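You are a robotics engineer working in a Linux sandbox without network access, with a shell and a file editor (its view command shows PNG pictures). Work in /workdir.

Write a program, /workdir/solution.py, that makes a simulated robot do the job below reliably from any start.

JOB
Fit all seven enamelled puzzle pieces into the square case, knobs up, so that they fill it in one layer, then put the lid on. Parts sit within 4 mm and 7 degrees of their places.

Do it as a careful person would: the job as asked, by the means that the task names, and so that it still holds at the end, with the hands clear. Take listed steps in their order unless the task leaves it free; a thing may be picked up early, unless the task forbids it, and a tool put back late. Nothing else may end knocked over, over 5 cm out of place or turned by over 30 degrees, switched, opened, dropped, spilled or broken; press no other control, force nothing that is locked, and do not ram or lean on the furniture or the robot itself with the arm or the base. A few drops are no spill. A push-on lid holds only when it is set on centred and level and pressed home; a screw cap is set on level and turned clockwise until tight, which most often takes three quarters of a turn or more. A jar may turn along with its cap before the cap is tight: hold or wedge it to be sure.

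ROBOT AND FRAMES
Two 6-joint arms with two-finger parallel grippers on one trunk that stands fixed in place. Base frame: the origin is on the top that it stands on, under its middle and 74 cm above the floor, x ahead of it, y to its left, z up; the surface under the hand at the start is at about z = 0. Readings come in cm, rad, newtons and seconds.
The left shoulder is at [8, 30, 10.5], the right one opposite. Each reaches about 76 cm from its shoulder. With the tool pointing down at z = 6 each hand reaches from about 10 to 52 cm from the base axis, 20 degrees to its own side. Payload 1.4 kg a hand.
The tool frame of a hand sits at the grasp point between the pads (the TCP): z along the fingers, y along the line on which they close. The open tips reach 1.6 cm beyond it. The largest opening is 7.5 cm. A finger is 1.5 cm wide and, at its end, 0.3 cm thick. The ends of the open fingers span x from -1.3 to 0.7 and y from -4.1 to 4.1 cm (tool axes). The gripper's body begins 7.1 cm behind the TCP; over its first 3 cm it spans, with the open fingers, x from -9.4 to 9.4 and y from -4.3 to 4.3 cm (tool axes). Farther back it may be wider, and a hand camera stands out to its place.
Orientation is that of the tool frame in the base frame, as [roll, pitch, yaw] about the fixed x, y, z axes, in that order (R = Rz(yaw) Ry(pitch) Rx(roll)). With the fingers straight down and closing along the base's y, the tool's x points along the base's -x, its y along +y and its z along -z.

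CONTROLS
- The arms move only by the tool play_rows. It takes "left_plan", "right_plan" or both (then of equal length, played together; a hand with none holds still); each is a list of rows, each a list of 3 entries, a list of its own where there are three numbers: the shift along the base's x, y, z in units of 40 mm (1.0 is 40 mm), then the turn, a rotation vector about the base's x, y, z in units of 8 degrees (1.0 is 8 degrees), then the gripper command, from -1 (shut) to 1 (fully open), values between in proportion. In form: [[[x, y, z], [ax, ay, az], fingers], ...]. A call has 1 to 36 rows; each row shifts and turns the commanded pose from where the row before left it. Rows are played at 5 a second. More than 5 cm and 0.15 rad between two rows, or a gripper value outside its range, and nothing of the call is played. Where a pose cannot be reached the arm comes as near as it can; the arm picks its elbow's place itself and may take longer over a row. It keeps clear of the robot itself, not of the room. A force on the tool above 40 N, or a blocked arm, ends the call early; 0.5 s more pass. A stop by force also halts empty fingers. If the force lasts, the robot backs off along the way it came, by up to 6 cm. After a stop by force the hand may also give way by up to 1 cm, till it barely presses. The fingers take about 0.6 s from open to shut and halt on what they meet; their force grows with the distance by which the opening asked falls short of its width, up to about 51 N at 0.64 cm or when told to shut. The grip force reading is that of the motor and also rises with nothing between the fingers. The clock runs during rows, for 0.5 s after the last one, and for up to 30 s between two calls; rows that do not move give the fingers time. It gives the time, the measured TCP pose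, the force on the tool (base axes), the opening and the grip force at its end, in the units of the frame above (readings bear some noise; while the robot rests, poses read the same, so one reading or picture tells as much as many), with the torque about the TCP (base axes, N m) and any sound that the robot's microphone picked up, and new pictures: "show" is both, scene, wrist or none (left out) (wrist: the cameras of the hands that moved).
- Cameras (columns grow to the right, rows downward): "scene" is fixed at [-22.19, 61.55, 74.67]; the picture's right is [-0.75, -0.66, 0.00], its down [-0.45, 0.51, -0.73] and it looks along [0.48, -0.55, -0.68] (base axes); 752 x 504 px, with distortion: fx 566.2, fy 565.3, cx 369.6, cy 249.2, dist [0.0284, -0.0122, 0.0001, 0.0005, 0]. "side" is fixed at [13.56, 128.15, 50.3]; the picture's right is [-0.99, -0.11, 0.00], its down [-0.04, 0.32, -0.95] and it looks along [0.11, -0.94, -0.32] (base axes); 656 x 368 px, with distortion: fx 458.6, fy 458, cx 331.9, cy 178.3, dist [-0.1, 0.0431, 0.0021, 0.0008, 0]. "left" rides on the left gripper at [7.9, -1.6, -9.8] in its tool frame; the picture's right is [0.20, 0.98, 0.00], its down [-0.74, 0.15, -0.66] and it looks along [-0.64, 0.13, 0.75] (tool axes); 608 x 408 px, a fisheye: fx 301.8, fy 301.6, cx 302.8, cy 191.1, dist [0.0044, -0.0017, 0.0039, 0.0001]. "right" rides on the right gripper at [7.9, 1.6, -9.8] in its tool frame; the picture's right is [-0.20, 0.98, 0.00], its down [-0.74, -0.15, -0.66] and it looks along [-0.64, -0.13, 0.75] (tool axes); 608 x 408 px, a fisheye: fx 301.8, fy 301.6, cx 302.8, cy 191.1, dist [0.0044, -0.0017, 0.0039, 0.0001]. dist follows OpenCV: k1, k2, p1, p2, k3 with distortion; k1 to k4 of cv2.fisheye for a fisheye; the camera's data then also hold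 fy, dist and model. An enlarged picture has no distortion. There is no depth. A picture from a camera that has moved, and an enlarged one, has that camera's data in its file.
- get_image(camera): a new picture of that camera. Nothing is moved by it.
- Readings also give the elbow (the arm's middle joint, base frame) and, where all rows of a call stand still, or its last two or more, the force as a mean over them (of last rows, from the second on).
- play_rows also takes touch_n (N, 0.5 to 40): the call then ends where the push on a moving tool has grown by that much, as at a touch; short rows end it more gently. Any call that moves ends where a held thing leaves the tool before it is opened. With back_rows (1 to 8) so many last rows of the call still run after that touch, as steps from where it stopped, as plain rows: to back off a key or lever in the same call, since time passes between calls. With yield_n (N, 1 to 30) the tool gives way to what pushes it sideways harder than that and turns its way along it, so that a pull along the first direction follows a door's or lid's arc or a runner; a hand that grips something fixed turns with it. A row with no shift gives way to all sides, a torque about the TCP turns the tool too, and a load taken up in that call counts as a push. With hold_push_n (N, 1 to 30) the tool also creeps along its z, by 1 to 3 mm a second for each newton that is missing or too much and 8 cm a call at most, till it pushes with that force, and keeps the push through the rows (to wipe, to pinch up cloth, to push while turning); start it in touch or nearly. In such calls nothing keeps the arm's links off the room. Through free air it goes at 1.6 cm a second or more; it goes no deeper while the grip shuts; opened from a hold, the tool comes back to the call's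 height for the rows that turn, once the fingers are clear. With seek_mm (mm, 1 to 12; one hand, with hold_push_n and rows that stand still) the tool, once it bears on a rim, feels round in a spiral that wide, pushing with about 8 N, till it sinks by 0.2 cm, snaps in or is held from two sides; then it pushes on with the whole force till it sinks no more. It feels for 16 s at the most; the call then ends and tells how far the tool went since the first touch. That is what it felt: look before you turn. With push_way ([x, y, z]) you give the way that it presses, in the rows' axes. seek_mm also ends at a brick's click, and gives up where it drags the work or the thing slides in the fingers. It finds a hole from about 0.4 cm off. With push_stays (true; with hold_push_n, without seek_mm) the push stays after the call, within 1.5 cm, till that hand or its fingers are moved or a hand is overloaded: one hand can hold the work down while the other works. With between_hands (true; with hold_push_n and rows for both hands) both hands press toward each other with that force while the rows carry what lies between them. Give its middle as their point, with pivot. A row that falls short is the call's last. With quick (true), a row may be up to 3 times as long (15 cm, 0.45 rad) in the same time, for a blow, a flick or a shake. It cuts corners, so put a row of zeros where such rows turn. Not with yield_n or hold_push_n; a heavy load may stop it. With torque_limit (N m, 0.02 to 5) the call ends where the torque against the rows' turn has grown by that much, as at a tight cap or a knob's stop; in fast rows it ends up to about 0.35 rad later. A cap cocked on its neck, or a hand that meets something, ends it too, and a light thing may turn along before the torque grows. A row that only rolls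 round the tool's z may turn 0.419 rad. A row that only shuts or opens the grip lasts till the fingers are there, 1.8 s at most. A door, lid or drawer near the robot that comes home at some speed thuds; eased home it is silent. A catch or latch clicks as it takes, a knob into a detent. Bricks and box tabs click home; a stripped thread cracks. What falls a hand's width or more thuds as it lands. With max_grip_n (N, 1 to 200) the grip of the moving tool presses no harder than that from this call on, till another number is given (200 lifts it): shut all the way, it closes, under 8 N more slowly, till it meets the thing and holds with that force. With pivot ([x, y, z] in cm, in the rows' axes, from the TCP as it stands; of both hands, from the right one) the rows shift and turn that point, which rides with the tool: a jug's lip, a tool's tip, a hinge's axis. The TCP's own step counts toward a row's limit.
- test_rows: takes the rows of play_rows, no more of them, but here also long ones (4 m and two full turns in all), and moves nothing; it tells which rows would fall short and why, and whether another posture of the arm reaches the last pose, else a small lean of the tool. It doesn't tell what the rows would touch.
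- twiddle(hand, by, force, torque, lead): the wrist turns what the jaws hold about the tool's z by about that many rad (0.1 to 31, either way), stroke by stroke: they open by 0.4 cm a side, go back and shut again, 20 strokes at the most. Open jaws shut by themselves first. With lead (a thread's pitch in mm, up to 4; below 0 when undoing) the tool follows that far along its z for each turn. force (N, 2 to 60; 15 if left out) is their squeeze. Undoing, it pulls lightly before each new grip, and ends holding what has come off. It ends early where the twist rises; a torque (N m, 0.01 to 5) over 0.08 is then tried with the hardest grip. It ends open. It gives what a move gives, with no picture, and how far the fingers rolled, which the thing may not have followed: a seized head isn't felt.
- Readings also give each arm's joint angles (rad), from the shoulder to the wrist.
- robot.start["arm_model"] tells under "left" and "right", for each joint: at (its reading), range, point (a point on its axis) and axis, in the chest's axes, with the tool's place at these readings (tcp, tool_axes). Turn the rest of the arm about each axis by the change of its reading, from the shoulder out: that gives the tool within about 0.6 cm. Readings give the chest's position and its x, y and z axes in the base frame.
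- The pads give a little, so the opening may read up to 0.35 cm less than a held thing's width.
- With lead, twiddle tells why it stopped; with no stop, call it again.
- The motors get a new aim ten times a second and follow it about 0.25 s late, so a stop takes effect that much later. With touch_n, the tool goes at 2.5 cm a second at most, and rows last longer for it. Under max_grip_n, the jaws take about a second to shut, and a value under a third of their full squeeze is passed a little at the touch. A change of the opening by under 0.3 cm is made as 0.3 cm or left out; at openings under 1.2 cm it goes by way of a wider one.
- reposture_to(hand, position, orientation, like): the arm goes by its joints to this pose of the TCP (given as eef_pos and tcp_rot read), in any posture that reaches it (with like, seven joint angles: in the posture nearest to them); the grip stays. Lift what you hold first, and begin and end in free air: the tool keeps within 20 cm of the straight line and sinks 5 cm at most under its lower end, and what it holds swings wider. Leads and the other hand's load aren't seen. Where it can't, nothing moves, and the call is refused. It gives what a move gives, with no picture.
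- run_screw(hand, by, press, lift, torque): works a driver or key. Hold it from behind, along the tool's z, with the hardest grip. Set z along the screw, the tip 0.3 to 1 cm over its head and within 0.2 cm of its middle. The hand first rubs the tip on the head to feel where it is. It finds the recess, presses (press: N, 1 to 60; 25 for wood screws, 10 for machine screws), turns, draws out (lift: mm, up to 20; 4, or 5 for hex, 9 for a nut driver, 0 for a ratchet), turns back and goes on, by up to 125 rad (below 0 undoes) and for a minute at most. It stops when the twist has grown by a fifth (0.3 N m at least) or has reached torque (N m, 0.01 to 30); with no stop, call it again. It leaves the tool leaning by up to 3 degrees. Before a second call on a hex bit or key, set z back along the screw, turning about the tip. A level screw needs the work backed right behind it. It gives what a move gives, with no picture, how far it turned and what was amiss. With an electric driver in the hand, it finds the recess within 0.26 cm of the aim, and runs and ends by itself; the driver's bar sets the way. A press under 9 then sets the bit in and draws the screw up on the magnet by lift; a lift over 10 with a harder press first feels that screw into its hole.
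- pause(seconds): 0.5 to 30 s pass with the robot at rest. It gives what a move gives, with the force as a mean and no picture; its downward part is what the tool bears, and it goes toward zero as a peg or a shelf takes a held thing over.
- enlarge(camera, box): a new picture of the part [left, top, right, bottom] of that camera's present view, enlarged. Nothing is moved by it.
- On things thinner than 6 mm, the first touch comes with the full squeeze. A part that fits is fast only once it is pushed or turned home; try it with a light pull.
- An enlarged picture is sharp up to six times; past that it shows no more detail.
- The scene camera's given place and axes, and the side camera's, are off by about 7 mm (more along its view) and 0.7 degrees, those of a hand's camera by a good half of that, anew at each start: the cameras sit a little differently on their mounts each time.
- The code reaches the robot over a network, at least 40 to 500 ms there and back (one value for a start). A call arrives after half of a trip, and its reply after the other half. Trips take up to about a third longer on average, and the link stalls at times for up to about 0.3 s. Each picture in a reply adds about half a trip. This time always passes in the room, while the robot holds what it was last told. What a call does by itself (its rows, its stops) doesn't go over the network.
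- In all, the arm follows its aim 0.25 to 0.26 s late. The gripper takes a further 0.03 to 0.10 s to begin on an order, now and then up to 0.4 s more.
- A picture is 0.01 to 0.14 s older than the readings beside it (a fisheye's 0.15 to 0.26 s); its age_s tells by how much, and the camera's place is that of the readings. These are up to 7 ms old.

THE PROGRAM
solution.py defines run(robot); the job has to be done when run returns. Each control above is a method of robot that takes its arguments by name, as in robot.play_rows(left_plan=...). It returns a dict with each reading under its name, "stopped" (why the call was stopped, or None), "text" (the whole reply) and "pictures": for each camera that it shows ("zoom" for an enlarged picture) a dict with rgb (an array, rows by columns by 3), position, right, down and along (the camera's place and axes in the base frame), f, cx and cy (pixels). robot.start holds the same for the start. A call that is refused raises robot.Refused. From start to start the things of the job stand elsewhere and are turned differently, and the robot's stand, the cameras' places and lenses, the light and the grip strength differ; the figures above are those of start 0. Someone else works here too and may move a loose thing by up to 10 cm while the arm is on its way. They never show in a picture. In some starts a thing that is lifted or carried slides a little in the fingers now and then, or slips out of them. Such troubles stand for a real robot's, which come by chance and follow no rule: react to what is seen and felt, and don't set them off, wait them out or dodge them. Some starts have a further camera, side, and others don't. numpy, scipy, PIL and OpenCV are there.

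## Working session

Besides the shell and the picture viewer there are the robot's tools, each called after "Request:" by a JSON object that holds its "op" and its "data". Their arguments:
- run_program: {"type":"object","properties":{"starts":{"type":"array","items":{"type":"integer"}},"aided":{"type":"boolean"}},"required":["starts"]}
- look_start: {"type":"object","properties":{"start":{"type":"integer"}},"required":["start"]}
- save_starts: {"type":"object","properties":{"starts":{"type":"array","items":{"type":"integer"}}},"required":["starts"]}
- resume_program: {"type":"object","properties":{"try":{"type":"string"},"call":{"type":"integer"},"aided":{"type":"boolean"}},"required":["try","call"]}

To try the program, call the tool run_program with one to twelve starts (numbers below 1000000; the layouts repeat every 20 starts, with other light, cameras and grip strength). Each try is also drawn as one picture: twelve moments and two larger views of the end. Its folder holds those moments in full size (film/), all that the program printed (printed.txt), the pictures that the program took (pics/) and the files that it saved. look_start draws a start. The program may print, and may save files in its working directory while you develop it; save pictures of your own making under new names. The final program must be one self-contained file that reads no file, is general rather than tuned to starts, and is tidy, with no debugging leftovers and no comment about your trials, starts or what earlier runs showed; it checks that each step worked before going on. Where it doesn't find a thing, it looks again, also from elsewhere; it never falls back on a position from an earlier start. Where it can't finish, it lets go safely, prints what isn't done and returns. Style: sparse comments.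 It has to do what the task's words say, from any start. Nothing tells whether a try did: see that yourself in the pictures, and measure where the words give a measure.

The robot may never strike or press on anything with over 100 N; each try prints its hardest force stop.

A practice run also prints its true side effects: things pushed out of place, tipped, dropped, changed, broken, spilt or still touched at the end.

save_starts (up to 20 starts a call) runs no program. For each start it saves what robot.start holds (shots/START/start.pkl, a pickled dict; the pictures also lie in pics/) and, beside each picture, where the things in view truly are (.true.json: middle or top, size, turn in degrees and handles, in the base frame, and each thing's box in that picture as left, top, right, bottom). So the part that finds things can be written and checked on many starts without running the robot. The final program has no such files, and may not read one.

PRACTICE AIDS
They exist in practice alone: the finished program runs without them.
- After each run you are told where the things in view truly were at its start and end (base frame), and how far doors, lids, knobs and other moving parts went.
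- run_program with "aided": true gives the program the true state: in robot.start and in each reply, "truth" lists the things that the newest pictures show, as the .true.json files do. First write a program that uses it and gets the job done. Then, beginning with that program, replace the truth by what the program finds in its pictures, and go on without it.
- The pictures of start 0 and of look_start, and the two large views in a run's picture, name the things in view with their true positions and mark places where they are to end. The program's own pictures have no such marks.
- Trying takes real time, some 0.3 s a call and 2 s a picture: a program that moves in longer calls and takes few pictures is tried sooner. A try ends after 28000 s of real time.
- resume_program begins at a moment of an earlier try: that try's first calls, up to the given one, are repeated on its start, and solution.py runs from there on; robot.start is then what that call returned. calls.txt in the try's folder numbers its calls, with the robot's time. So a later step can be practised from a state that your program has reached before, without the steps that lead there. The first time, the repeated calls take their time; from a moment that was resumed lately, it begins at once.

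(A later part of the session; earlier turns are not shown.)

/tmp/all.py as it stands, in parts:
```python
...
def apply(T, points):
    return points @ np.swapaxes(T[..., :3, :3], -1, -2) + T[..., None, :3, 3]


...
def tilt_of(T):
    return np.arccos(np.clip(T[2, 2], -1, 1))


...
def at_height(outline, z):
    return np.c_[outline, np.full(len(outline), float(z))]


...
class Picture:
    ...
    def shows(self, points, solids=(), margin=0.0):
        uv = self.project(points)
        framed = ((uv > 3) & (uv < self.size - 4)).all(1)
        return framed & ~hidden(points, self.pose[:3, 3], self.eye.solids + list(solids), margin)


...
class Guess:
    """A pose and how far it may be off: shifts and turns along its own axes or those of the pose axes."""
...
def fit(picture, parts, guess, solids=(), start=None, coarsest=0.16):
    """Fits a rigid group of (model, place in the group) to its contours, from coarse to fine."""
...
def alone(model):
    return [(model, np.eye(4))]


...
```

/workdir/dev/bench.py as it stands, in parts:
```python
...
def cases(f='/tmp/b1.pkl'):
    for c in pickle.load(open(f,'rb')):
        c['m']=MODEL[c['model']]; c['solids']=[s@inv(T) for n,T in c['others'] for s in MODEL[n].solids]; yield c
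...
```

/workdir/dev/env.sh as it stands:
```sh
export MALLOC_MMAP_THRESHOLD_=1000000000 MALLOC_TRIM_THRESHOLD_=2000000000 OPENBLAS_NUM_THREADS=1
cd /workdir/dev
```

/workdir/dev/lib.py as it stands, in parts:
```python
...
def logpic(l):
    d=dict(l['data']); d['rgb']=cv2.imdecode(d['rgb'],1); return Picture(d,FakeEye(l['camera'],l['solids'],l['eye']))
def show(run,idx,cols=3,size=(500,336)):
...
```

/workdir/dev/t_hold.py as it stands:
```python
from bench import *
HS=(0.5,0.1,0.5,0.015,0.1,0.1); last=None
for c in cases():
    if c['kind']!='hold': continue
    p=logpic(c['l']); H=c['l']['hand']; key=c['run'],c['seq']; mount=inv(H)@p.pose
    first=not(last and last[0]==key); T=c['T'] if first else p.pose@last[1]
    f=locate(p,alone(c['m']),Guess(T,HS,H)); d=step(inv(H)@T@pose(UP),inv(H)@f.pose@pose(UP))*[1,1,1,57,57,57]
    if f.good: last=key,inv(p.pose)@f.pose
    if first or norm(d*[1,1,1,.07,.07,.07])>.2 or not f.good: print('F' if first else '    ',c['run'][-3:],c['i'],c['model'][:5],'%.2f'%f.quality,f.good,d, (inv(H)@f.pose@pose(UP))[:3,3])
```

View /workdir/start0/pics/000_scene.png

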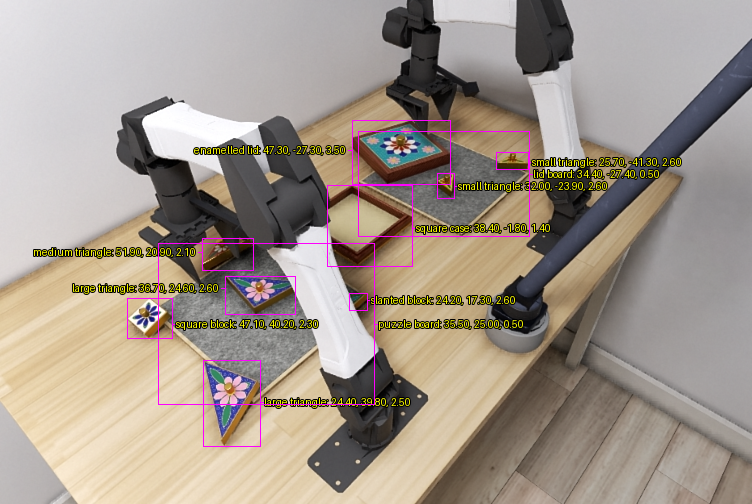

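```bash
cd /workdir/runs; awk '$1>205 && $1<256' 021_start202/notes.txt | cut -c1-150; echo ...; awk '$1>415 && $1<490' 021_start202/notes.txt | grep -v steer | cut -c1-150
```

```text
 206.0 p43 track slanted piece True 0.72 101
 206.0 p43 expects right slanted piece 0.72 [-0.79 0.54 -0.90 -1.05 0.26 1.81] 6.59
 206.0 p43 steer [-0.01 0.47 -4.86 -3.07 1.02 -0.32]
 208.8 p43 steer [0.03 -0.07 -0.07 0.18 -0.45 0.26]
 208.8 p44 track slanted piece True 0.63 79
 208.8 p44 expects right slanted piece 0.63 [-0.12 -0.08 0.00 0.77 -0.80 0.45] 1.18
 208.8 p44 steer [-0.07 -0.14 -0.28 0.21 -0.50 0.39]
 210.8 p44 steer [-0.03 -0.05 0.16 0.34 -0.18 0.09]
 210.8 p44 steer [-0.03 -0.03 -0.54 0.35 -0.18 0.09]
 212.1 p44 steer [-0.05 0.12 -0.49 0.02 0.01 0.19]
 213.5 p44 steer [-0.03 -0.01 -0.77 -0.32 0.21 -0.16]
 214.8 p44 steer [-0.05 -0.03 -0.11 -0.07 0.06 -0.05]
 216.6 p44 gripped 1.10 [0.02 -0.09 -0.07 -0.00 0.00 -0.00]
 218.4 p45 hold True 0.71 80 [-0.01 0.05 -0.09 0.70 -1.01 0.34]
 225.6 p46 track case True 0.75 191
 225.6 p46 expects right case 0.75 [1.07 -1.14 -0.63 -1.62 -0.78 0.38] 12.63
 225.6 p46 insert slanted piece [-0.07 -0.04] [0.15 0.00] 0.20
 228.8 p46 steer [-0.15 0.10 0.04 -0.15 -0.39 -0.39]
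 230.2 p46 steer [0.02 0.08 0.02 0.35 0.15 0.01]
 230.2 p47 hold False 0.10 11 [0.30 0.72 0.10 -5.59 -3.80 -2.46]
 230.2 p48 track case True 0.74 203
 230.2 p48 expects right case 0.74 [0.02 -0.17 -0.21 -0.60 -0.76 0.15] 5.60
 230.2 p48 align [-0.02 0.03 0.11] 0.05
 232.5 p48 lower [0.07 0.06 -0.50 -0.07 0.06 0.13] 0 [0.20 0.70 1.00]
 233.7 p48 lower [0.01 -0.03 -0.35 -0.35 0.25 0.13] 0.15 [0.20 -0.50 0.40]
 234.8 p48 lower [0.01 -0.03 -0.10 -0.34 0.24 0.13] 0 [-0.10 -0.70 -0.60]
 234.8 p48 steer [0.01 -0.03 -0.16 -0.34 0.25 0.13]
 236.0 p48 lower [0.03 -0.09 -1.28 -0.23 0.17 0.02] 0 [1.10 1.90 1.90]
 237.2 p48 lower [-0.04 -0.01 -1.28 -0.23 0.17 0.25] 0.30 [-0.20 0.40 3.30]
 238.3 p48 lower [-0.03 -0.08 -1.23 -0.23 0.17 0.14] 0.55 [0.60 -0.50 3.90]
 239.5 p48 lower [-0.06 -0.03 -1.18 -0.23 0.17 0.25] 0.80 [0.40 0.80 7.20]
 240.8 p48 BLOCKED 1.18
 242.2 p48 steer [0.03 0.00 0.27 0.26 -0.16 0.14]
 242.2 p49 hold False 0.05 6 [0.94 0.99 0.11 -17.46 -44.18 36.27]
 242.2 p50 track case True 0.73 202
 242.2 p50 expects right case 0.73 [0.01 -0.02 -0.03 -0.06 -0.42 0.02] 0.74
 242.2 p50 align [-0.03 0.01 -0.27] 0.09
 244.5 p50 lower [-0.02 0.01 -0.29 0.28 -0.05 0.03] -0.24 [0.70 0.80 -0.30]
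 245.6 p50 lower [-0.08 0.02 -0.04 0.10 0.07 0.14] 0 [0.30 1.10 0.40]
 245.6 p50 steer [-0.07 0.02 -0.09 0.10 0.07 0.14]
 246.9 p50 lower [0.00 0.04 -1.17 0.11 0.07 0.03] 0 [0.80 0.90 0.80]
 248.1 p50 lower [0.00 0.04 -1.17 0.11 0.07 0.03] 0.30 [0.90 0.80 3.30]
 249.3 p50 lower [-0.01 0.02 -1.17 0.06 0.10 0.03] 0.60 [1.70 0.80 6.30]
 250.4 p50 lower [-0.02 0.06 -1.09 -0.33 0.51 0.14] 0.82 [1.00 1.50 7.30]
 251.8 p50 BLOCKED 1.09
 253.3 p50 steer [0.09 0.14 0.19 0.26 0.12 -0.09]
 254.7 p50 steer [-0.02 0.05 0.01 0.00 0.02 0.13]
 254.7 p51 hold False 0.10 11 [0.05 0.87 -0.15 -4.70 -2.53 -1.33]
 254.7 p52 track case True 0.71 196
 254.7 p52 expects right case 0.71 [0.01 -0.07 -0.10 -0.17 -0.16 -0.16] 0.79
 254.7 p52 align [0.02 0.00 0.04] 0.03
...
 416.8 p73 hold True 0.92 36 [0.16 -0.24 0.37 2.38 -2.06 -2.51]
 416.8 p74 track case True 0.74 301
 416.8 p74 expects right case 0.74 [-0.14 -0.03 0.14 0.00 0.36 0.14] 3.18
 416.8 p74 align [0.17 -0.25 0.22] 0.48
 420.4 p75 hold True 0.87 34 [0.02 -0.01 -0.03 -0.16 -1.03 -0.47]
 420.4 p76 track case True 0.73 299
 420.4 p76 expects right case 0.73 [-0.18 -0.08 0.02 -0.11 0.54 0.16] 2.82
 420.4 p76 align [0.17 0.13 -0.11] 0.26
 422.6 p76 lower [-0.07 -0.22 -0.42 -0.18 0.73 0.13] -0.27 [-0.10 -0.50 -0.50]
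 423.8 p76 lower [-0.08 -0.07 -0.37 -0.13 0.51 -0.06] -0.02 [-0.60 -0.20 -0.30]
 425.0 p76 lower [-0.19 -0.15 -0.37 -0.32 0.81 0.05] 0.27 [2.90 2.90 4.00]
 426.1 p76 lower [-0.15 -0.11 -0.34 -0.40 0.87 0.05] 0.55 [1.40 2.80 4.70]
 427.3 p76 lower [-0.14 -0.10 -0.25 -0.43 0.90 0.05] 0.76 [2.10 2.80 6.80]
 428.5 p76 lower [-0.14 -0.09 -0.15 -0.43 0.89 0.05] 0.96 [2.70 4.80 8.30]
 434.9 p76 lower [-0.12 -0.04 -1.62 -0.23 0.35 0.05] -0.14 [-1.20 0.50 5.90]
 436.1 p76 lower [-0.11 -0.08 -1.59 -0.36 0.45 -0.01] 0.13 [1.20 2.10 7.20]
 437.3 p76 lower [-0.11 -0.08 -1.61 -0.53 0.58 -0.01] 0.45 [0.60 2.00 8.40]
 438.4 p76 lower [-0.07 -0.04 -1.52 -0.66 0.68 -0.01] 0.66 [1.00 0.90 8.80]
 439.6 p76 lower [-0.10 -0.03 -1.50 -0.63 0.80 -0.01] 0.94 [1.50 1.90 12.40]
 440.9 p76 BLOCKED 1.50
 443.6 p77 hold True 0.87 34 [0.03 0.02 0.03 0.97 -1.69 0.53]
 443.6 p78 track case True 0.70 288
 443.6 p78 expects right case 0.70 [-0.17 -0.05 0.03 0.14 0.73 -0.09] 2.88
 443.6 p78 align [0.08 0.09 -0.36] 0.19
 445.9 p78 lower [-0.07 -0.02 -0.36 0.03 0.87 -0.68] -0.07 [-1.30 -1.80 2.20]
 447.0 p78 lower [-0.12 0.01 -0.39 -0.31 0.52 -0.12] 0.25 [-1.90 -1.30 3.20]
 448.2 p78 lower [-0.15 -0.02 -0.33 -0.40 0.58 -0.12] 0.50 [0.20 0.60 5.30]
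 449.3 p78 lower [-0.16 -0.04 -0.32 -0.48 0.65 -0.12] 0.78 [1.10 1.20 6.90]
 450.5 p78 lower [-0.16 -0.03 -0.27 -0.48 0.65 -0.12] 1.03 [2.50 3.50 9.40]
 457.2 p78 lower [-0.07 -0.05 -1.68 -0.54 0.43 0.13] -0.10 [-0.10 -1.50 7.00]
 458.3 p78 lower [-0.10 -0.08 -1.66 -0.45 0.35 0.13] 0.18 [-0.30 -1.20 8.90]
 459.5 p78 lower [-0.11 -0.10 -1.63 -0.50 0.39 0.13] 0.45 [1.00 1.90 10.80]
 460.7 p78 lower [-0.09 -0.07 -1.59 -0.45 0.35 0.19] 0.70 [0.70 2.10 12.60]
 461.9 p78 lower [-0.11 -0.11 -1.53 -0.53 0.42 0.19] 0.94 [1.90 2.60 14.30]
 463.3 p78 BLOCKED 1.53
 468.9 p79 hold True 0.97 38 [-0.11 0.11 -0.27 0.12 0.90 1.31]
 468.9 p80 track case True 0.62 248
 468.9 p80 expects right case 0.62 [-0.08 0.04 0.10 1.51 0.67 -0.01] 11.51
 468.9 p80 align [-0.23 0.22 -0.15] 0.38
 474.6 p81 hold True 0.95 38 [-0.01 0.02 -0.04 0.18 0.18 0.20]
 474.6 p82 track case True 0.64 254
 474.6 p82 expects right case 0.64 [-0.04 -0.08 -0.05 0.88 0.74 -0.26] 6.58
 474.6 p82 align [-0.11 0.20 -0.09] 0.25
 477.4 p82 lower [-0.01 -0.10 -0.38 -0.05 -0.13 -0.18] 0 [1.80 1.50 0.00]
 478.6 p82 lower [0.03 -0.00 0.02 0.05 -0.07 -0.14] 0 [2.30 2.60 0.20]
 479.7 p82 lower [0.03 -0.01 -1.13 -0.00 -0.03 -0.14] 0 [1.10 2.10 0.40]
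 480.9 p82 lower [0.07 0.05 -0.90 0.08 -0.10 -0.14] 0 [1.80 2.20 0.90]
 482.0 p82 lower [-0.01 0.01 -0.75 -0.10 0.31 0.24] 0.15 [0.90 1.00 -0.20]
 483.2 p82 lower [-0.02 0.00 -0.47 -0.20 0.38 0.25] 0 [0.90 1.60 0.10]
 484.3 p82 lower [0.08 0.07 -0.11 -0.15 0.19 0.26] 0 [0.20 1.00 0.50]
 486.8 p82 lower [0.07 0.06 -1.39 0.20 0.04 0.20] -0.31 [4.80 3.40 1.80]
 487.9 p82 lower [0.05 0.10 -1.14 0.27 -0.04 0.15] 0 [0.70 -0.40 0.10]
 489.2 p82 lower [0.05 0.09 -1.00 0.28 0.08 -0.03] 0.16 [0.70 0.40 1.30]
```

```bash
. /workdir/dev/env.sh; python -c "
from lib import *
show('021_start202',[71,72,73,74,76,77,78,80,82],3,(500,336))"; cd /workdir/runs; awk '$1>385 && $1<417' 021_start202/notes.txt | grep -v steer | cut -c1-150
```

```text
 386.3 p67 hold True 0.71 79 [0.03 -0.02 -0.12 1.16 -0.23 0.58]
 386.3 p67 down [-1.79 -1.73 0.34 5.24 -1.64 0.17 1.72 1.79 0.30 -5.31 1.70 0.47]
 390.5 p68 track case True 0.72 293
 390.5 p68 expects right case 0.72 [0.16 -0.01 -0.04 -0.07 -0.74 0.28] 2.23
 390.5 p68 seated large triangle 0.98 [0.05 -0.19] 1.35 dz 0.13 tilt 0.39
 390.5 p68 seated large triangle 0.94 [0.04 0.09] 0.26 dz 0.20 tilt 0.38
 390.5 p68 seated slanted piece 0.70 [0.03 -0.10] 0.14 dz 0.55 tilt 4.38
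 390.5 p68 plan small triangle right 0.00 0 [300.00 0.00] [24.65 -29.72 2.79]
 394.0 p69 track small triangle True 1.00 71
 394.0 p69 expects right small triangle 1.00 [-0.14 -0.16 -0.07 -2.53 2.30 -0.58] 1.12
 397.9 p70 track small triangle True 1.00 65
 397.9 p70 expects right small triangle 1.00 [-0.07 0.06 0.03 -0.49 1.05 -0.25] 0.55
 405.4 p70 gripped 1.12 [-0.02 0.03 -0.04 -0.00 -0.00 0.00]
 407.0 p71 hold True 1.00 35 [0.03 0.01 -0.02 -1.29 0.14 -1.18]
 413.0 p72 track case True 0.74 327
 413.0 p72 expects right case 0.74 [-0.25 0.20 0.03 -0.05 0.26 -0.13] 4.42
 413.0 p72 insert small triangle [0.07 0.07] [-0.07 -0.03] 0.13
 416.8 p73 hold True 0.92 36 [0.16 -0.24 0.37 2.38 -2.06 -2.51]
 416.8 p74 track case True 0.74 301
 416.8 p74 expects right case 0.74 [-0.14 -0.03 0.14 0.00 0.36 0.14] 3.18
 416.8 p74 align [0.17 -0.25 0.22] 0.48
```

View /tmp/m.png

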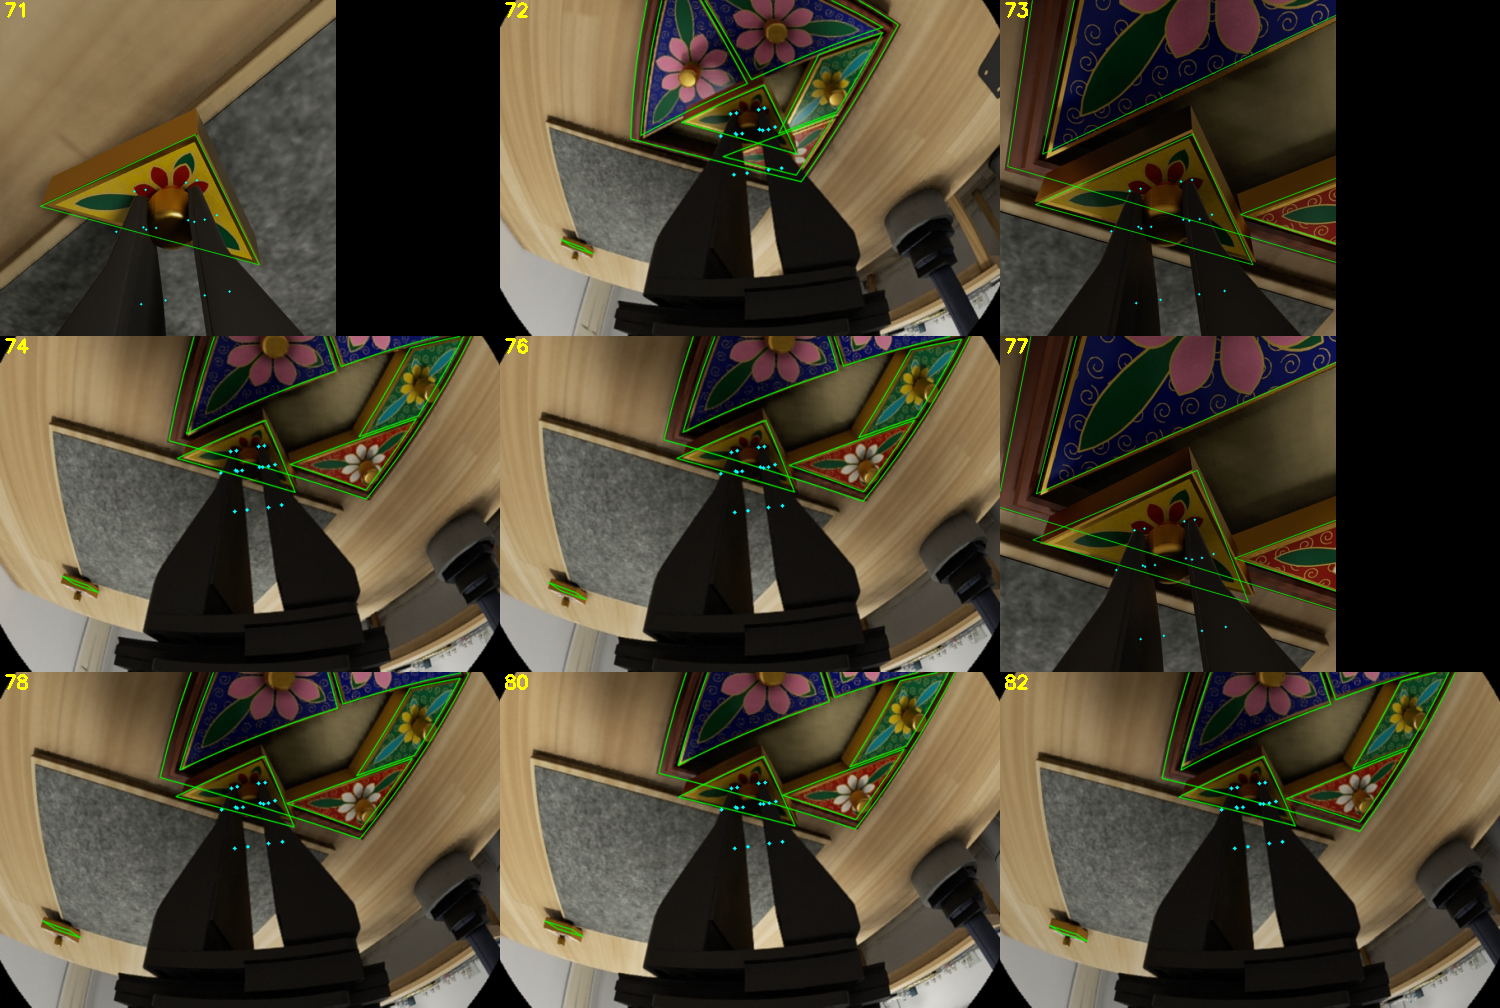

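```bash
. /workdir/dev/env.sh; ls /tmp/b1.pkl; time python t_hold.py | cut -c1-140
```

```text
/tmp/b1.pkl
F 200 31 large 0.98 True [-0.06  0.08 -0.01 -0.03  0.05  0.24] [-0.26  0.08  0.93]
F 200 39 large 0.99 True [-0.08  0.13 -0.07  0.02 -0.06  0.47] [-0.26  0.13  0.9 ]
F 200 47 mediu 0.94 True [ 0.1  -0.    0.38  0.62  0.42 -4.33] [-0.08 -0.    1.35]
F 200 55 slant 0.96 True [-0.03  0.02 -0.14 -0.1  -0.12  0.  ] [-0.23  0.02  0.76]
F 200 65 small 0.95 True [ 0.03 -0.02 -0.15 -0.   -0.67  0.55] [-0.17 -0.02  0.79]
F 200 73 squar 1.00 True [-0.07  0.02 -0.11 -0.09 -0.19  0.11] [-0.25  0.02  0.86]
F 200 81 small 0.87 True [ 0.09 -0.05 -0.25  0.04 -0.23 -0.6 ] [-0.11 -0.05  0.68]
     200 83 small 0.75 True [-0.12 -0.03  0.16 -0.04  1.15  0.53] [-0.23 -0.    0.92]
F 200 90 small 0.92 True [ 0.04  0.03 -0.12  0.01  0.27  0.74] [-0.16  0.03  0.81]
F 200 100 lid 0.96 True [-0.05  0.02  0.    0.01 -0.2   0.05] [-0.24  0.02  0.98]
     200 101 lid 0.90 True [ 0.05  0.   -0.   -0.22 -3.66 -1.88] [-0.19  0.02  0.97]
F 201 33 large 0.99 True [-0.08 -0.23  0.07  0.13  0.32 -0.69] [-0.28 -0.23  0.97]
F 201 61 large 0.99 True [-0.1  -0.09  0.16  0.12 -0.09  0.06] [-0.3  -0.09  1.09]
F 201 71 mediu 0.75 True [-0.03 -0.09  0.17  0.11 -1.28 -1.46] [-0.25 -0.09  1.14]
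F 201 81 slant 0.97 True [ 0.04 -0.02 -0.15 -0.01  0.41  0.31] [-0.16 -0.02  0.75]
F 201 89 small 0.92 True [ 0.14  0.05  0.08 -0.07  0.63  0.1 ] [-0.06  0.05  0.98]
F 201 97 squar 1.00 True [ 0.16  0.02 -0.1  -0.16 -0.67  0.64] [-0.03  0.02  0.83]
F 201 106 small 0.86 True [ 0.04  0.07 -0.07  0.01  0.27 -0.49] [-0.16  0.07  0.83]
     201 108 small 0.85 True [-0.15 -0.02  0.24 -0.02 -0.58 -0.11] [-0.12 -0.01  0.94]
F 201 117 small 0.84 True [ 0.15  0.01 -0.13 -0.   -1.48 -0.41] [-0.05  0.01  0.77]
F 201 127 small 0.90 True [-0.46  0.02  0.52  0.09  2.23 -1.41] [-0.66  0.02  1.42]
     201 131 small 0.97 True [ 0.05  0.02 -0.25 -0.12 -3.65  2.14] [-0.68  0.05  1.3 ]
     201 138 small 0.95 True [-0.29 -0.02  0.2   0.13  4.51 -5.16] [-0.98  0.02  1.5 ]
     201 144 small 0.32 False [-0.23  0.01 -0.13  0.04  0.89 -2.22] [-1.28  0.02  1.4 ]
F 202 20 large 0.98 True [-0.05  0.15 -0.14 -0.22  0.12  0.08] [-0.23  0.15  0.83]
F 202 29 large 0.99 True [-0.07  0.18 -0.15  0.12  0.12  0.9 ] [-0.25  0.18  0.82]
F 202 37 mediu 0.92 True [-0.05  0.07 -0.14  0.03  0.23  0.25] [-0.25  0.07  0.8 ]
F 202 45 slant 0.88 True [-0.    0.03  0.14 -0.25  0.36 -0.14] [-0.2   0.03  1.04]
F 202 63 slant 0.95 True [ 0.04  0.02 -0.01 -0.17  0.68  0.13] [-0.16  0.02  0.89]
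F 202 71 small 0.94 True [ 0.03  0.05 -0.07  0.04 -0.28  0.48] [-0.17  0.05  0.83]
F 202 87 squar 0.98 True [ 0.08  0.08 -0.09 -0.08 -1.46  0.72] [-0.12  0.08  0.81]
     202 91 squar 1.00 True [ 0.1  -0.02 -0.08  0.03 -7.66 -1.39] [-0.03  0.05  0.78]
     202 93 squar 1.00 True [-0.    0.02  0.08 -0.03 -6.48 -0.68] [-0.04  0.08  0.85]
F 202 101 small 0.89 True [ 0.06  0.02 -0.11  0.04 -1.38  0.15] [-0.14  0.02  0.79]
F 202 112 lid 0.90 True [-0.16 -0.02  0.05 -0.04 -0.09  0.06] [-0.36 -0.02  0.95]
F 205 23 large 0.89 True [ 0.06  0.09 -0.02 -0.25  0.21 -0.14] [-0.14  0.09  0.88]
F 205 33 large 0.98 True [-0.12  0.02 -0.12 -0.32  0.33  0.27] [-0.32  0.02  0.78]
F 205 41 large 0.78 True [-0.01  0.03 -0.05 -0.27  0.38 -0.18] [-0.21  0.03  0.85]
F 205 49 mediu 0.73 True [ 0.08  0.06  0.03 -0.    0.53  0.09] [-0.1   0.06  1.  ]
F 205 58 mediu 0.90 True [-0.01  0.07 -0.09  0.04 -0.2  -0.03] [-0.21  0.07  0.81]
F rt3 23 large 0.88 True [-0.    0.13  0.06  0.09 -0.19  0.53] [-0.2   0.13  0.96]
F rt3 44 large 0.88 True [-0.08  0.14 -0.09 -0.03 -0.36 -0.5 ] [-0.28  0.14  0.84]
F rt3 58 mediu 0.93 True [-0.13  0.04  0.15  0.58  0.12 -0.66] [-0.33  0.04  1.05]
F rt3 84 slant 0.87 True [-0.08  0.01 -0.06  0.03  0.49 -0.28] [-0.28  0.01  0.84]
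F rt3 104 small 0.97 True [-0.16  0.13  0.22  0.04  0.08  0.61] [-0.36  0.13  1.12]
F rt3 148 squar 0.73 True [ 0.08  0.04 -0.1   0.04  0.88 -0.38] [-0.13  0.04  0.83]
F rt3 166 small 0.86 True [-0.04  0.16  0.04  0.12  1.    1.11] [-0.24  0.16  0.94]
F rt3 213 squar 0.65 True [-0.26  0.05  0.03  0.26 -0.65  0.06] [-0.46  0.05  0.93]
F rt3 228 squar 0.65 True [-0.33  0.03  0.05  0.24 -1.16  0.26] [-0.53  0.03  0.95]
F rt3 270 small 0.89 True [-0.14  0.04  0.26  0.03  0.51 -0.62] [-0.34  0.04  1.16]
F rt3 291 squar 0.99 True [-0.12  0.02  0.11 -0.04  1.53 -0.51] [-0.32  0.02  1.05]
F rt3 303 lid 0.98 True [ 0.12  0.01 -0.03 -0.05  0.08  0.06] [-0.08  0.01  0.87]
     rt3 311 lid 0.98 True [ 0.   -0.    0.27  0.56 -0.23 -3.1 ] [-0.09  0.    1.13]
real	0m35.789s
user	0m32.873s
sys	0m2.936s
```

```bash
cd /workdir/runs; awk '$1>570' 021_start200/notes.txt | grep -v -e steer -e expects | cut -c1-150; echo; awk '$1>690' 021_start202/notes.txt | grep -v -e steer -e expects | cut -c1-150
```

```text
 572.0 p99 gripped 2.08 [0.02 0.03 0.04 0.00 -0.00 -0.00]
 573.8 p100 hold True 0.98 432 [0.02 0.06 0.01 0.18 -0.17 -0.07]
 577.4 p101 hold True 0.96 415 [0.00 0.01 -0.00 3.11 -1.45 2.14]
 577.4 p102 track case True 0.77 324
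 580.5 p103 hold True 0.98 419 [0.03 0.00 0.05 0.02 -0.01 -0.01]
 580.5 p104 track case True 0.70 120
 584.6 p105 hold True 0.99 420 [0.00 0.02 -0.00 1.67 -0.61 0.11]
 584.6 p106 track case True 0.79 85
 588.0 p107 hold True 0.99 418 [-0.01 -0.01 0.02 -0.00 -0.00 -0.00]
 592.9 p108 hold True 0.99 420 [-0.00 -0.00 0.00 -0.00 0.01 0.01]
 594.6 p108 lower [0.01 -0.06 -2.08 0.01 -0.02 -0.22] -0.25 [1.00 0.80 -1.60]
 595.8 p108 lower [0.06 0.08 -1.56 0.15 -0.38 0.16] 0 [1.70 1.90 -1.70]
 597.0 p108 lower [-0.08 -0.03 -1.33 -0.27 0.10 0.05] 0 [1.80 2.10 -0.70]
 598.2 p108 lower [-0.09 -0.01 -1.25 -0.37 0.55 0.02] 0.22 [3.30 1.90 -3.00]
 599.3 p108 lower [-0.09 -0.01 -1.07 -0.37 0.53 0.14] 0.34 [2.20 2.00 -0.60]
 600.5 p108 lower [-0.10 -0.07 -0.99 -0.46 0.46 0.12] 0.56 [0.90 0.30 0.50]
 601.7 p108 lower [-0.07 -0.04 -0.94 -0.46 0.46 0.12] 0.82 [2.10 2.80 3.10]
 602.9 p108 lower [-0.10 -0.08 -0.91 -0.57 0.59 0.12] 1.08 [4.10 4.60 5.80]
 604.0 p108 lower [-0.06 -0.04 -0.86 -1.11 1.18 0.12] 1.33 [1.40 2.00 3.00]
 605.4 p109 hold True 0.99 422 [-0.02 -0.02 0.01 -1.15 1.47 0.02]
 605.4 p109 lid [0.49 0.45 0.52 0.55] [0.03 -0.09 0.50]
 605.4 p109 BLOCKED lid
 607.6 p110 hold True 0.99 422 [-0.00 -0.00 0.00 -0.01 -0.01 0.00]
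 609.4 p110 lower [-0.05 0.01 -1.67 0.78 -0.94 0.22] 0 [0.70 1.10 -1.10]
 610.6 p110 lower [-0.05 -0.07 -1.34 -0.01 0.05 0.01] 0 [1.80 0.40 -2.20]
 611.8 p110 lower [-0.10 -0.08 -1.17 -0.01 0.21 0.02] 0.13 [2.30 0.60 -0.90]
 613.0 p110 lower [-0.04 -0.02 -1.01 -0.08 0.30 0.03] 0.27 [2.80 2.70 -0.30]
 614.2 p110 lower [0.01 -0.09 -1.01 -0.08 0.30 -0.09] 0.57 [3.90 3.30 1.40]
 615.4 p110 lower [0.03 -0.07 -0.96 -0.39 0.63 -0.09] 0.82 [3.20 3.20 2.00]
 616.5 p110 lower [-0.07 -0.04 -0.88 -0.66 0.55 -0.02] 1.04 [4.50 3.30 3.90]
 617.7 p110 lower [-0.07 -0.04 -0.87 -0.75 0.62 0.09] 1.32 [6.00 3.90 6.00]
 619.1 p111 hold True 0.99 422 [-0.01 -0.01 -0.00 -0.81 0.85 0.09]
 619.1 p111 lid [0.50 0.47 0.55 0.58] [0.04 -0.07 0.52]
 619.1 p111 BLOCKED lid
 621.2 p112 hold True 0.99 424 [-0.00 0.00 -0.00 -0.01 -0.02 0.00]
 626.0 p113 hold True 0.98 421 [0.00 0.00 -0.00 0.01 -0.03 0.01]
 627.7 p113 lower [0.06 0.02 -1.73 0.17 -0.20 -0.24] 0 [1.90 2.10 -1.50]
 628.9 p113 lower [-0.02 -0.02 -1.48 0.11 0.02 0.19] 0 [1.40 2.10 -1.80]
 630.1 p113 lower [0.00 0.01 -1.37 -0.01 -0.23 0.14] 0.19 [1.50 1.30 -0.80]
 631.3 p113 lower [0.03 0.03 -0.99 0.03 -0.28 0.14] 0 [1.20 0.80 -1.50]
 632.4 p113 lower [0.10 0.03 -0.98 -0.31 0.27 0.04] 0.28 [2.10 3.20 0.10]
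 633.6 p113 lower [0.05 0.10 -0.94 -0.27 0.22 0.16] 0.54 [2.20 2.30 1.50]
 634.8 p113 lower [0.10 -0.03 -0.90 -0.48 0.26 0.13] 0.81 [4.50 3.20 3.60]
 636.0 p113 lower [0.13 0.00 -0.90 -0.86 0.68 0.13] 1.11 [2.30 0.20 3.30]
 637.2 p113 lower [0.21 -0.05 -0.84 -0.86 0.68 0.02] 1.35 [3.80 2.80 5.60]
 638.5 p114 hold True 0.99 428 [-0.01 -0.01 0.00 -0.66 0.67 0.08]
 638.5 p114 lid [0.11 0.04 0.18 0.24] [0.10 -0.14 0.14]
 642.9 p115 track lid True 0.96 466
 642.9 p115 lid [0.11 0.11 0.16 0.16] [0.04 -0.24 0.13]
 648.0 p115 END real 386 s errors [1.83 0.20 0.87 0.43 -2.83 -0.10 0.00 0.00 0.00 -0.00 0.00 -0.00 -0.20 -0.37 0.32 -0.24 0.08 0.19 0.49 -0.21 0.78 -2

 690.4 p111 gripped 2.07 [0.02 0.03 -0.08 0.00 -0.00 -0.00]
 692.1 p112 hold True 0.95 380 [0.01 0.16 -0.05 0.02 0.00 -0.07]
 696.7 p113 hold True 1.00 399 [-0.00 -0.00 0.00 -0.04 -0.01 0.01]
 696.7 p114 track case True 0.84 312
 699.5 p115 hold True 1.00 405 [-0.02 0.00 -0.07 -0.04 0.05 0.02]
 699.5 p116 track case True 0.87 174
 703.4 p117 hold True 1.00 403 [-0.01 0.01 -0.02 0.01 0.01 0.01]
 703.4 p118 track case False 0.48 82
 707.6 p119 hold True 1.00 407 [0.00 -0.00 -0.01 0.01 0.00 0.01]
 711.0 p120 hold True 1.00 407 [-0.00 0.00 0.00 -0.00 -0.01 0.01]
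 712.6 p120 lower [0.06 0.03 -2.21 -0.22 0.20 0.25] -0.28 [-0.30 1.20 -0.30]
 713.8 p120 lower [-0.04 -0.09 -2.06 -0.30 0.27 0.25] -0.13 [-0.10 -0.80 -1.90]
 714.9 p120 lower [-0.03 -0.06 -1.73 -0.21 0.20 0.02] 0 [-0.40 0.60 -1.70]
 716.1 p120 lower [0.05 0.02 -1.53 -0.09 0.08 0.02] 0.10 [0.20 -0.30 -1.50]
 717.2 p120 lower [0.03 0.03 -1.46 -0.01 0.09 -0.09] 0.33 [0.80 0.00 -0.30]
 718.4 p120 lower [0.05 0.05 -1.36 -0.05 0.12 -0.09] 0.54 [1.20 0.80 2.30]
 719.5 p120 lower [-0.07 0.06 -0.99 0.11 0.13 -0.15] 0 [-0.80 -1.20 -0.90]
 720.7 p120 lower [-0.09 0.09 -0.95 0.19 0.22 -0.15] 0.26 [0.60 0.80 4.80]
 721.9 p120 lower [-0.00 0.00 -0.95 0.19 0.22 -0.26] 0.56 [1.60 1.90 4.90]
 723.1 p120 lower [-0.03 0.06 -0.96 -0.19 0.56 -0.15] 0.88 [1.40 1.20 7.40]
 724.3 p120 lower [-0.06 0.03 -0.96 -0.28 0.64 -0.15] 1.18 [0.40 1.80 10.90]
 725.5 p120 lower [0.00 0.00 -0.89 -0.49 0.82 -0.26] 1.40 [1.70 1.70 10.20]
 726.8 p121 hold True 1.00 403 [-0.02 -0.00 0.00 -0.18 1.16 0.69]
 726.8 p121 lid [0.14 0.21 0.28 0.21] [-0.04 -0.01 0.21]
 731.3 p122 track lid True 0.98 414
 731.3 p122 lid [0.16 0.24 0.30 0.22] [-0.06 -0.08 0.23]
 736.9 p122 END real 453 s errors [-0.19 0.07 0.65 1.29 2.41 -2.40 0.00 0.00 0.00 0.00 0.00 -0.00 0.03 0.13 -0.09 -0.27 0.01 -0.14 0.53 0.20 0.24 -0.4
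```

```bash
. /workdir/dev/env.sh; cat > t_seat.py <<'E'
from bench import *
R=collections.defaultdict(list)
for c in cases():
    if c['kind']!='seated' or c['run']=='021_start201' and c['i']>126: continue
    p=logpic(c['l']); m=c['m']
    vis=p.shows(apply(c['T'],m.points[m.telling]),c['solids']).mean()
    f=fit(p,alone(m),Guess(c['T'],(0.5,0.5,0.7,0.15,0.15,0.1)),c['solids'])
    z=apply(inv(c['T'])@f.pose,at_height(m.outline,0))[:,2]
    R[m.name].append([vis,f.good,f.quality,z.mean(),np.abs(z).max(),tilt_of(inv(c['T'])@f.pose)*57])
for k,a in R.items():
    a=np.array(a,float)
    for lo,hi in((0,.3),(.3,.6),(.6,.8),(.8,1.1)):
        b=a[(a[:,0]>=lo)&(a[:,0]<hi)]
        g=b[b[:,1]>0]
        if len(b): print('%-16s vis %.1f n%3d good %.2f'%(k,lo,len(b),b[:,1].mean()),*(('q',np.percentile(g[:,2],[10,50]),'dz',np.percentile(g[:,3],[0,10,50,90,100]),'max',np.percentile(g[:,4],[50,90,100]),'tilt',np.percentile(g[:,5],[50,90,100])) if len(g) else ()))
E
time python t_seat.py
```

```text
large triangle   vis 0.0 n  4 good 0.25 q [1. 1.] dz [0.08 0.08 0.08 0.08 0.08] max [0.21 0.21 0.21] tilt [1.06 1.06 1.06]
large triangle   vis 0.3 n 16 good 1.00 q [0.96 1.  ] dz [-0.12 -0.01  0.06  0.23  0.38] max [0.23 0.33 0.63] tilt [1.19 1.87 2.08]
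large triangle   vis 0.6 n 22 good 1.00 q [0.98 1.  ] dz [-0.2  -0.14  0.01  0.12  0.36] max [0.17 0.33 0.52] tilt [0.88 1.69 2.59]
large triangle   vis 0.8 n 67 good 1.00 q [0.98 0.99] dz [-0.12 -0.05  0.07  0.16  0.3 ] max [0.17 0.27 0.43] tilt [0.82 1.42 2.4 ]
medium triangle  vis 0.0 n  5 good 0.40 q [0.93 0.96] dz [0.05 0.06 0.08 0.1  0.11] max [0.13 0.16 0.16] tilt [0.72 0.89 0.94]
medium triangle  vis 0.3 n  4 good 0.75 q [0.89 0.94] dz [-0.35 -0.28 -0.01  0.08  0.1 ] max [0.15 0.42 0.49] tilt [1.4  1.61 1.66]
medium triangle  vis 0.6 n  8 good 1.00 q [0.87 0.95] dz [-0.17 -0.16 -0.07  0.08  0.29] max [0.15 0.42 0.51] tilt [1.08 2.5  4.16]
medium triangle  vis 0.8 n 30 good 0.97 q [0.71 0.94] dz [-0.41 -0.31 -0.13  0.01  0.04] max [0.18 0.36 0.44] tilt [0.58 1.   2.34]
slanted piece    vis 0.0 n  4 good 0.00
slanted piece    vis 0.3 n  6 good 1.00 q [0.87 0.94] dz [-0.05 -0.05  0.04  0.09  0.1 ] max [0.13 0.17 0.17] tilt [1.04 2.23 3.1 ]
slanted piece    vis 0.6 n  3 good 1.00 q [0.61 0.81] dz [-0.1  -0.09 -0.03  0.05  0.07] max [0.15 0.18 0.19] tilt [1.08 1.21 1.24]
slanted piece    vis 0.8 n 29 good 1.00 q [0.73 0.97] dz [-0.11 -0.09  0.03  0.15  0.18] max [0.18 0.28 0.35] tilt [1.33 2.66 3.06]
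small triangle   vis 0.0 n  4 good 0.50 q [0.58 0.62] dz [0.01 0.01 0.04 0.07 0.07] max [0.06 0.08 0.08] tilt [0.35 0.37 0.37]
small triangle   vis 0.3 n  4 good 0.25 q [0.58 0.58] dz [0.21 0.21 0.21 0.21 0.21] max [0.29 0.29 0.29] tilt [1.63 1.63 1.63]
small triangle   vis 0.6 n  3 good 0.67 q [0.67 0.67] dz [0.02 0.03 0.04 0.05 0.05] max [0.05 0.07 0.07] tilt [0.35 0.46 0.49]
small triangle   vis 0.8 n 55 good 1.00 q [0.65 0.79] dz [-0.22 -0.08  0.05  0.15  0.24] max [0.12 0.22 0.29] tilt [0.62 1.48 2.52]
square           vis 0.6 n  4 good 1.00 q [0.93 1.  ] dz [-0.3  -0.17  0.15  0.18  0.18] max [0.21 0.35 0.41] tilt [0.76 1.61 1.95]
square           vis 0.8 n 24 good 1.00 q [0.93 0.99] dz [-0.12 -0.04  0.08  0.15  0.19] max [0.13 0.24 0.34] tilt [0.74 2.3  2.79]
real	0m25.182s
user	0m22.138s
sys	0m3.025s
```

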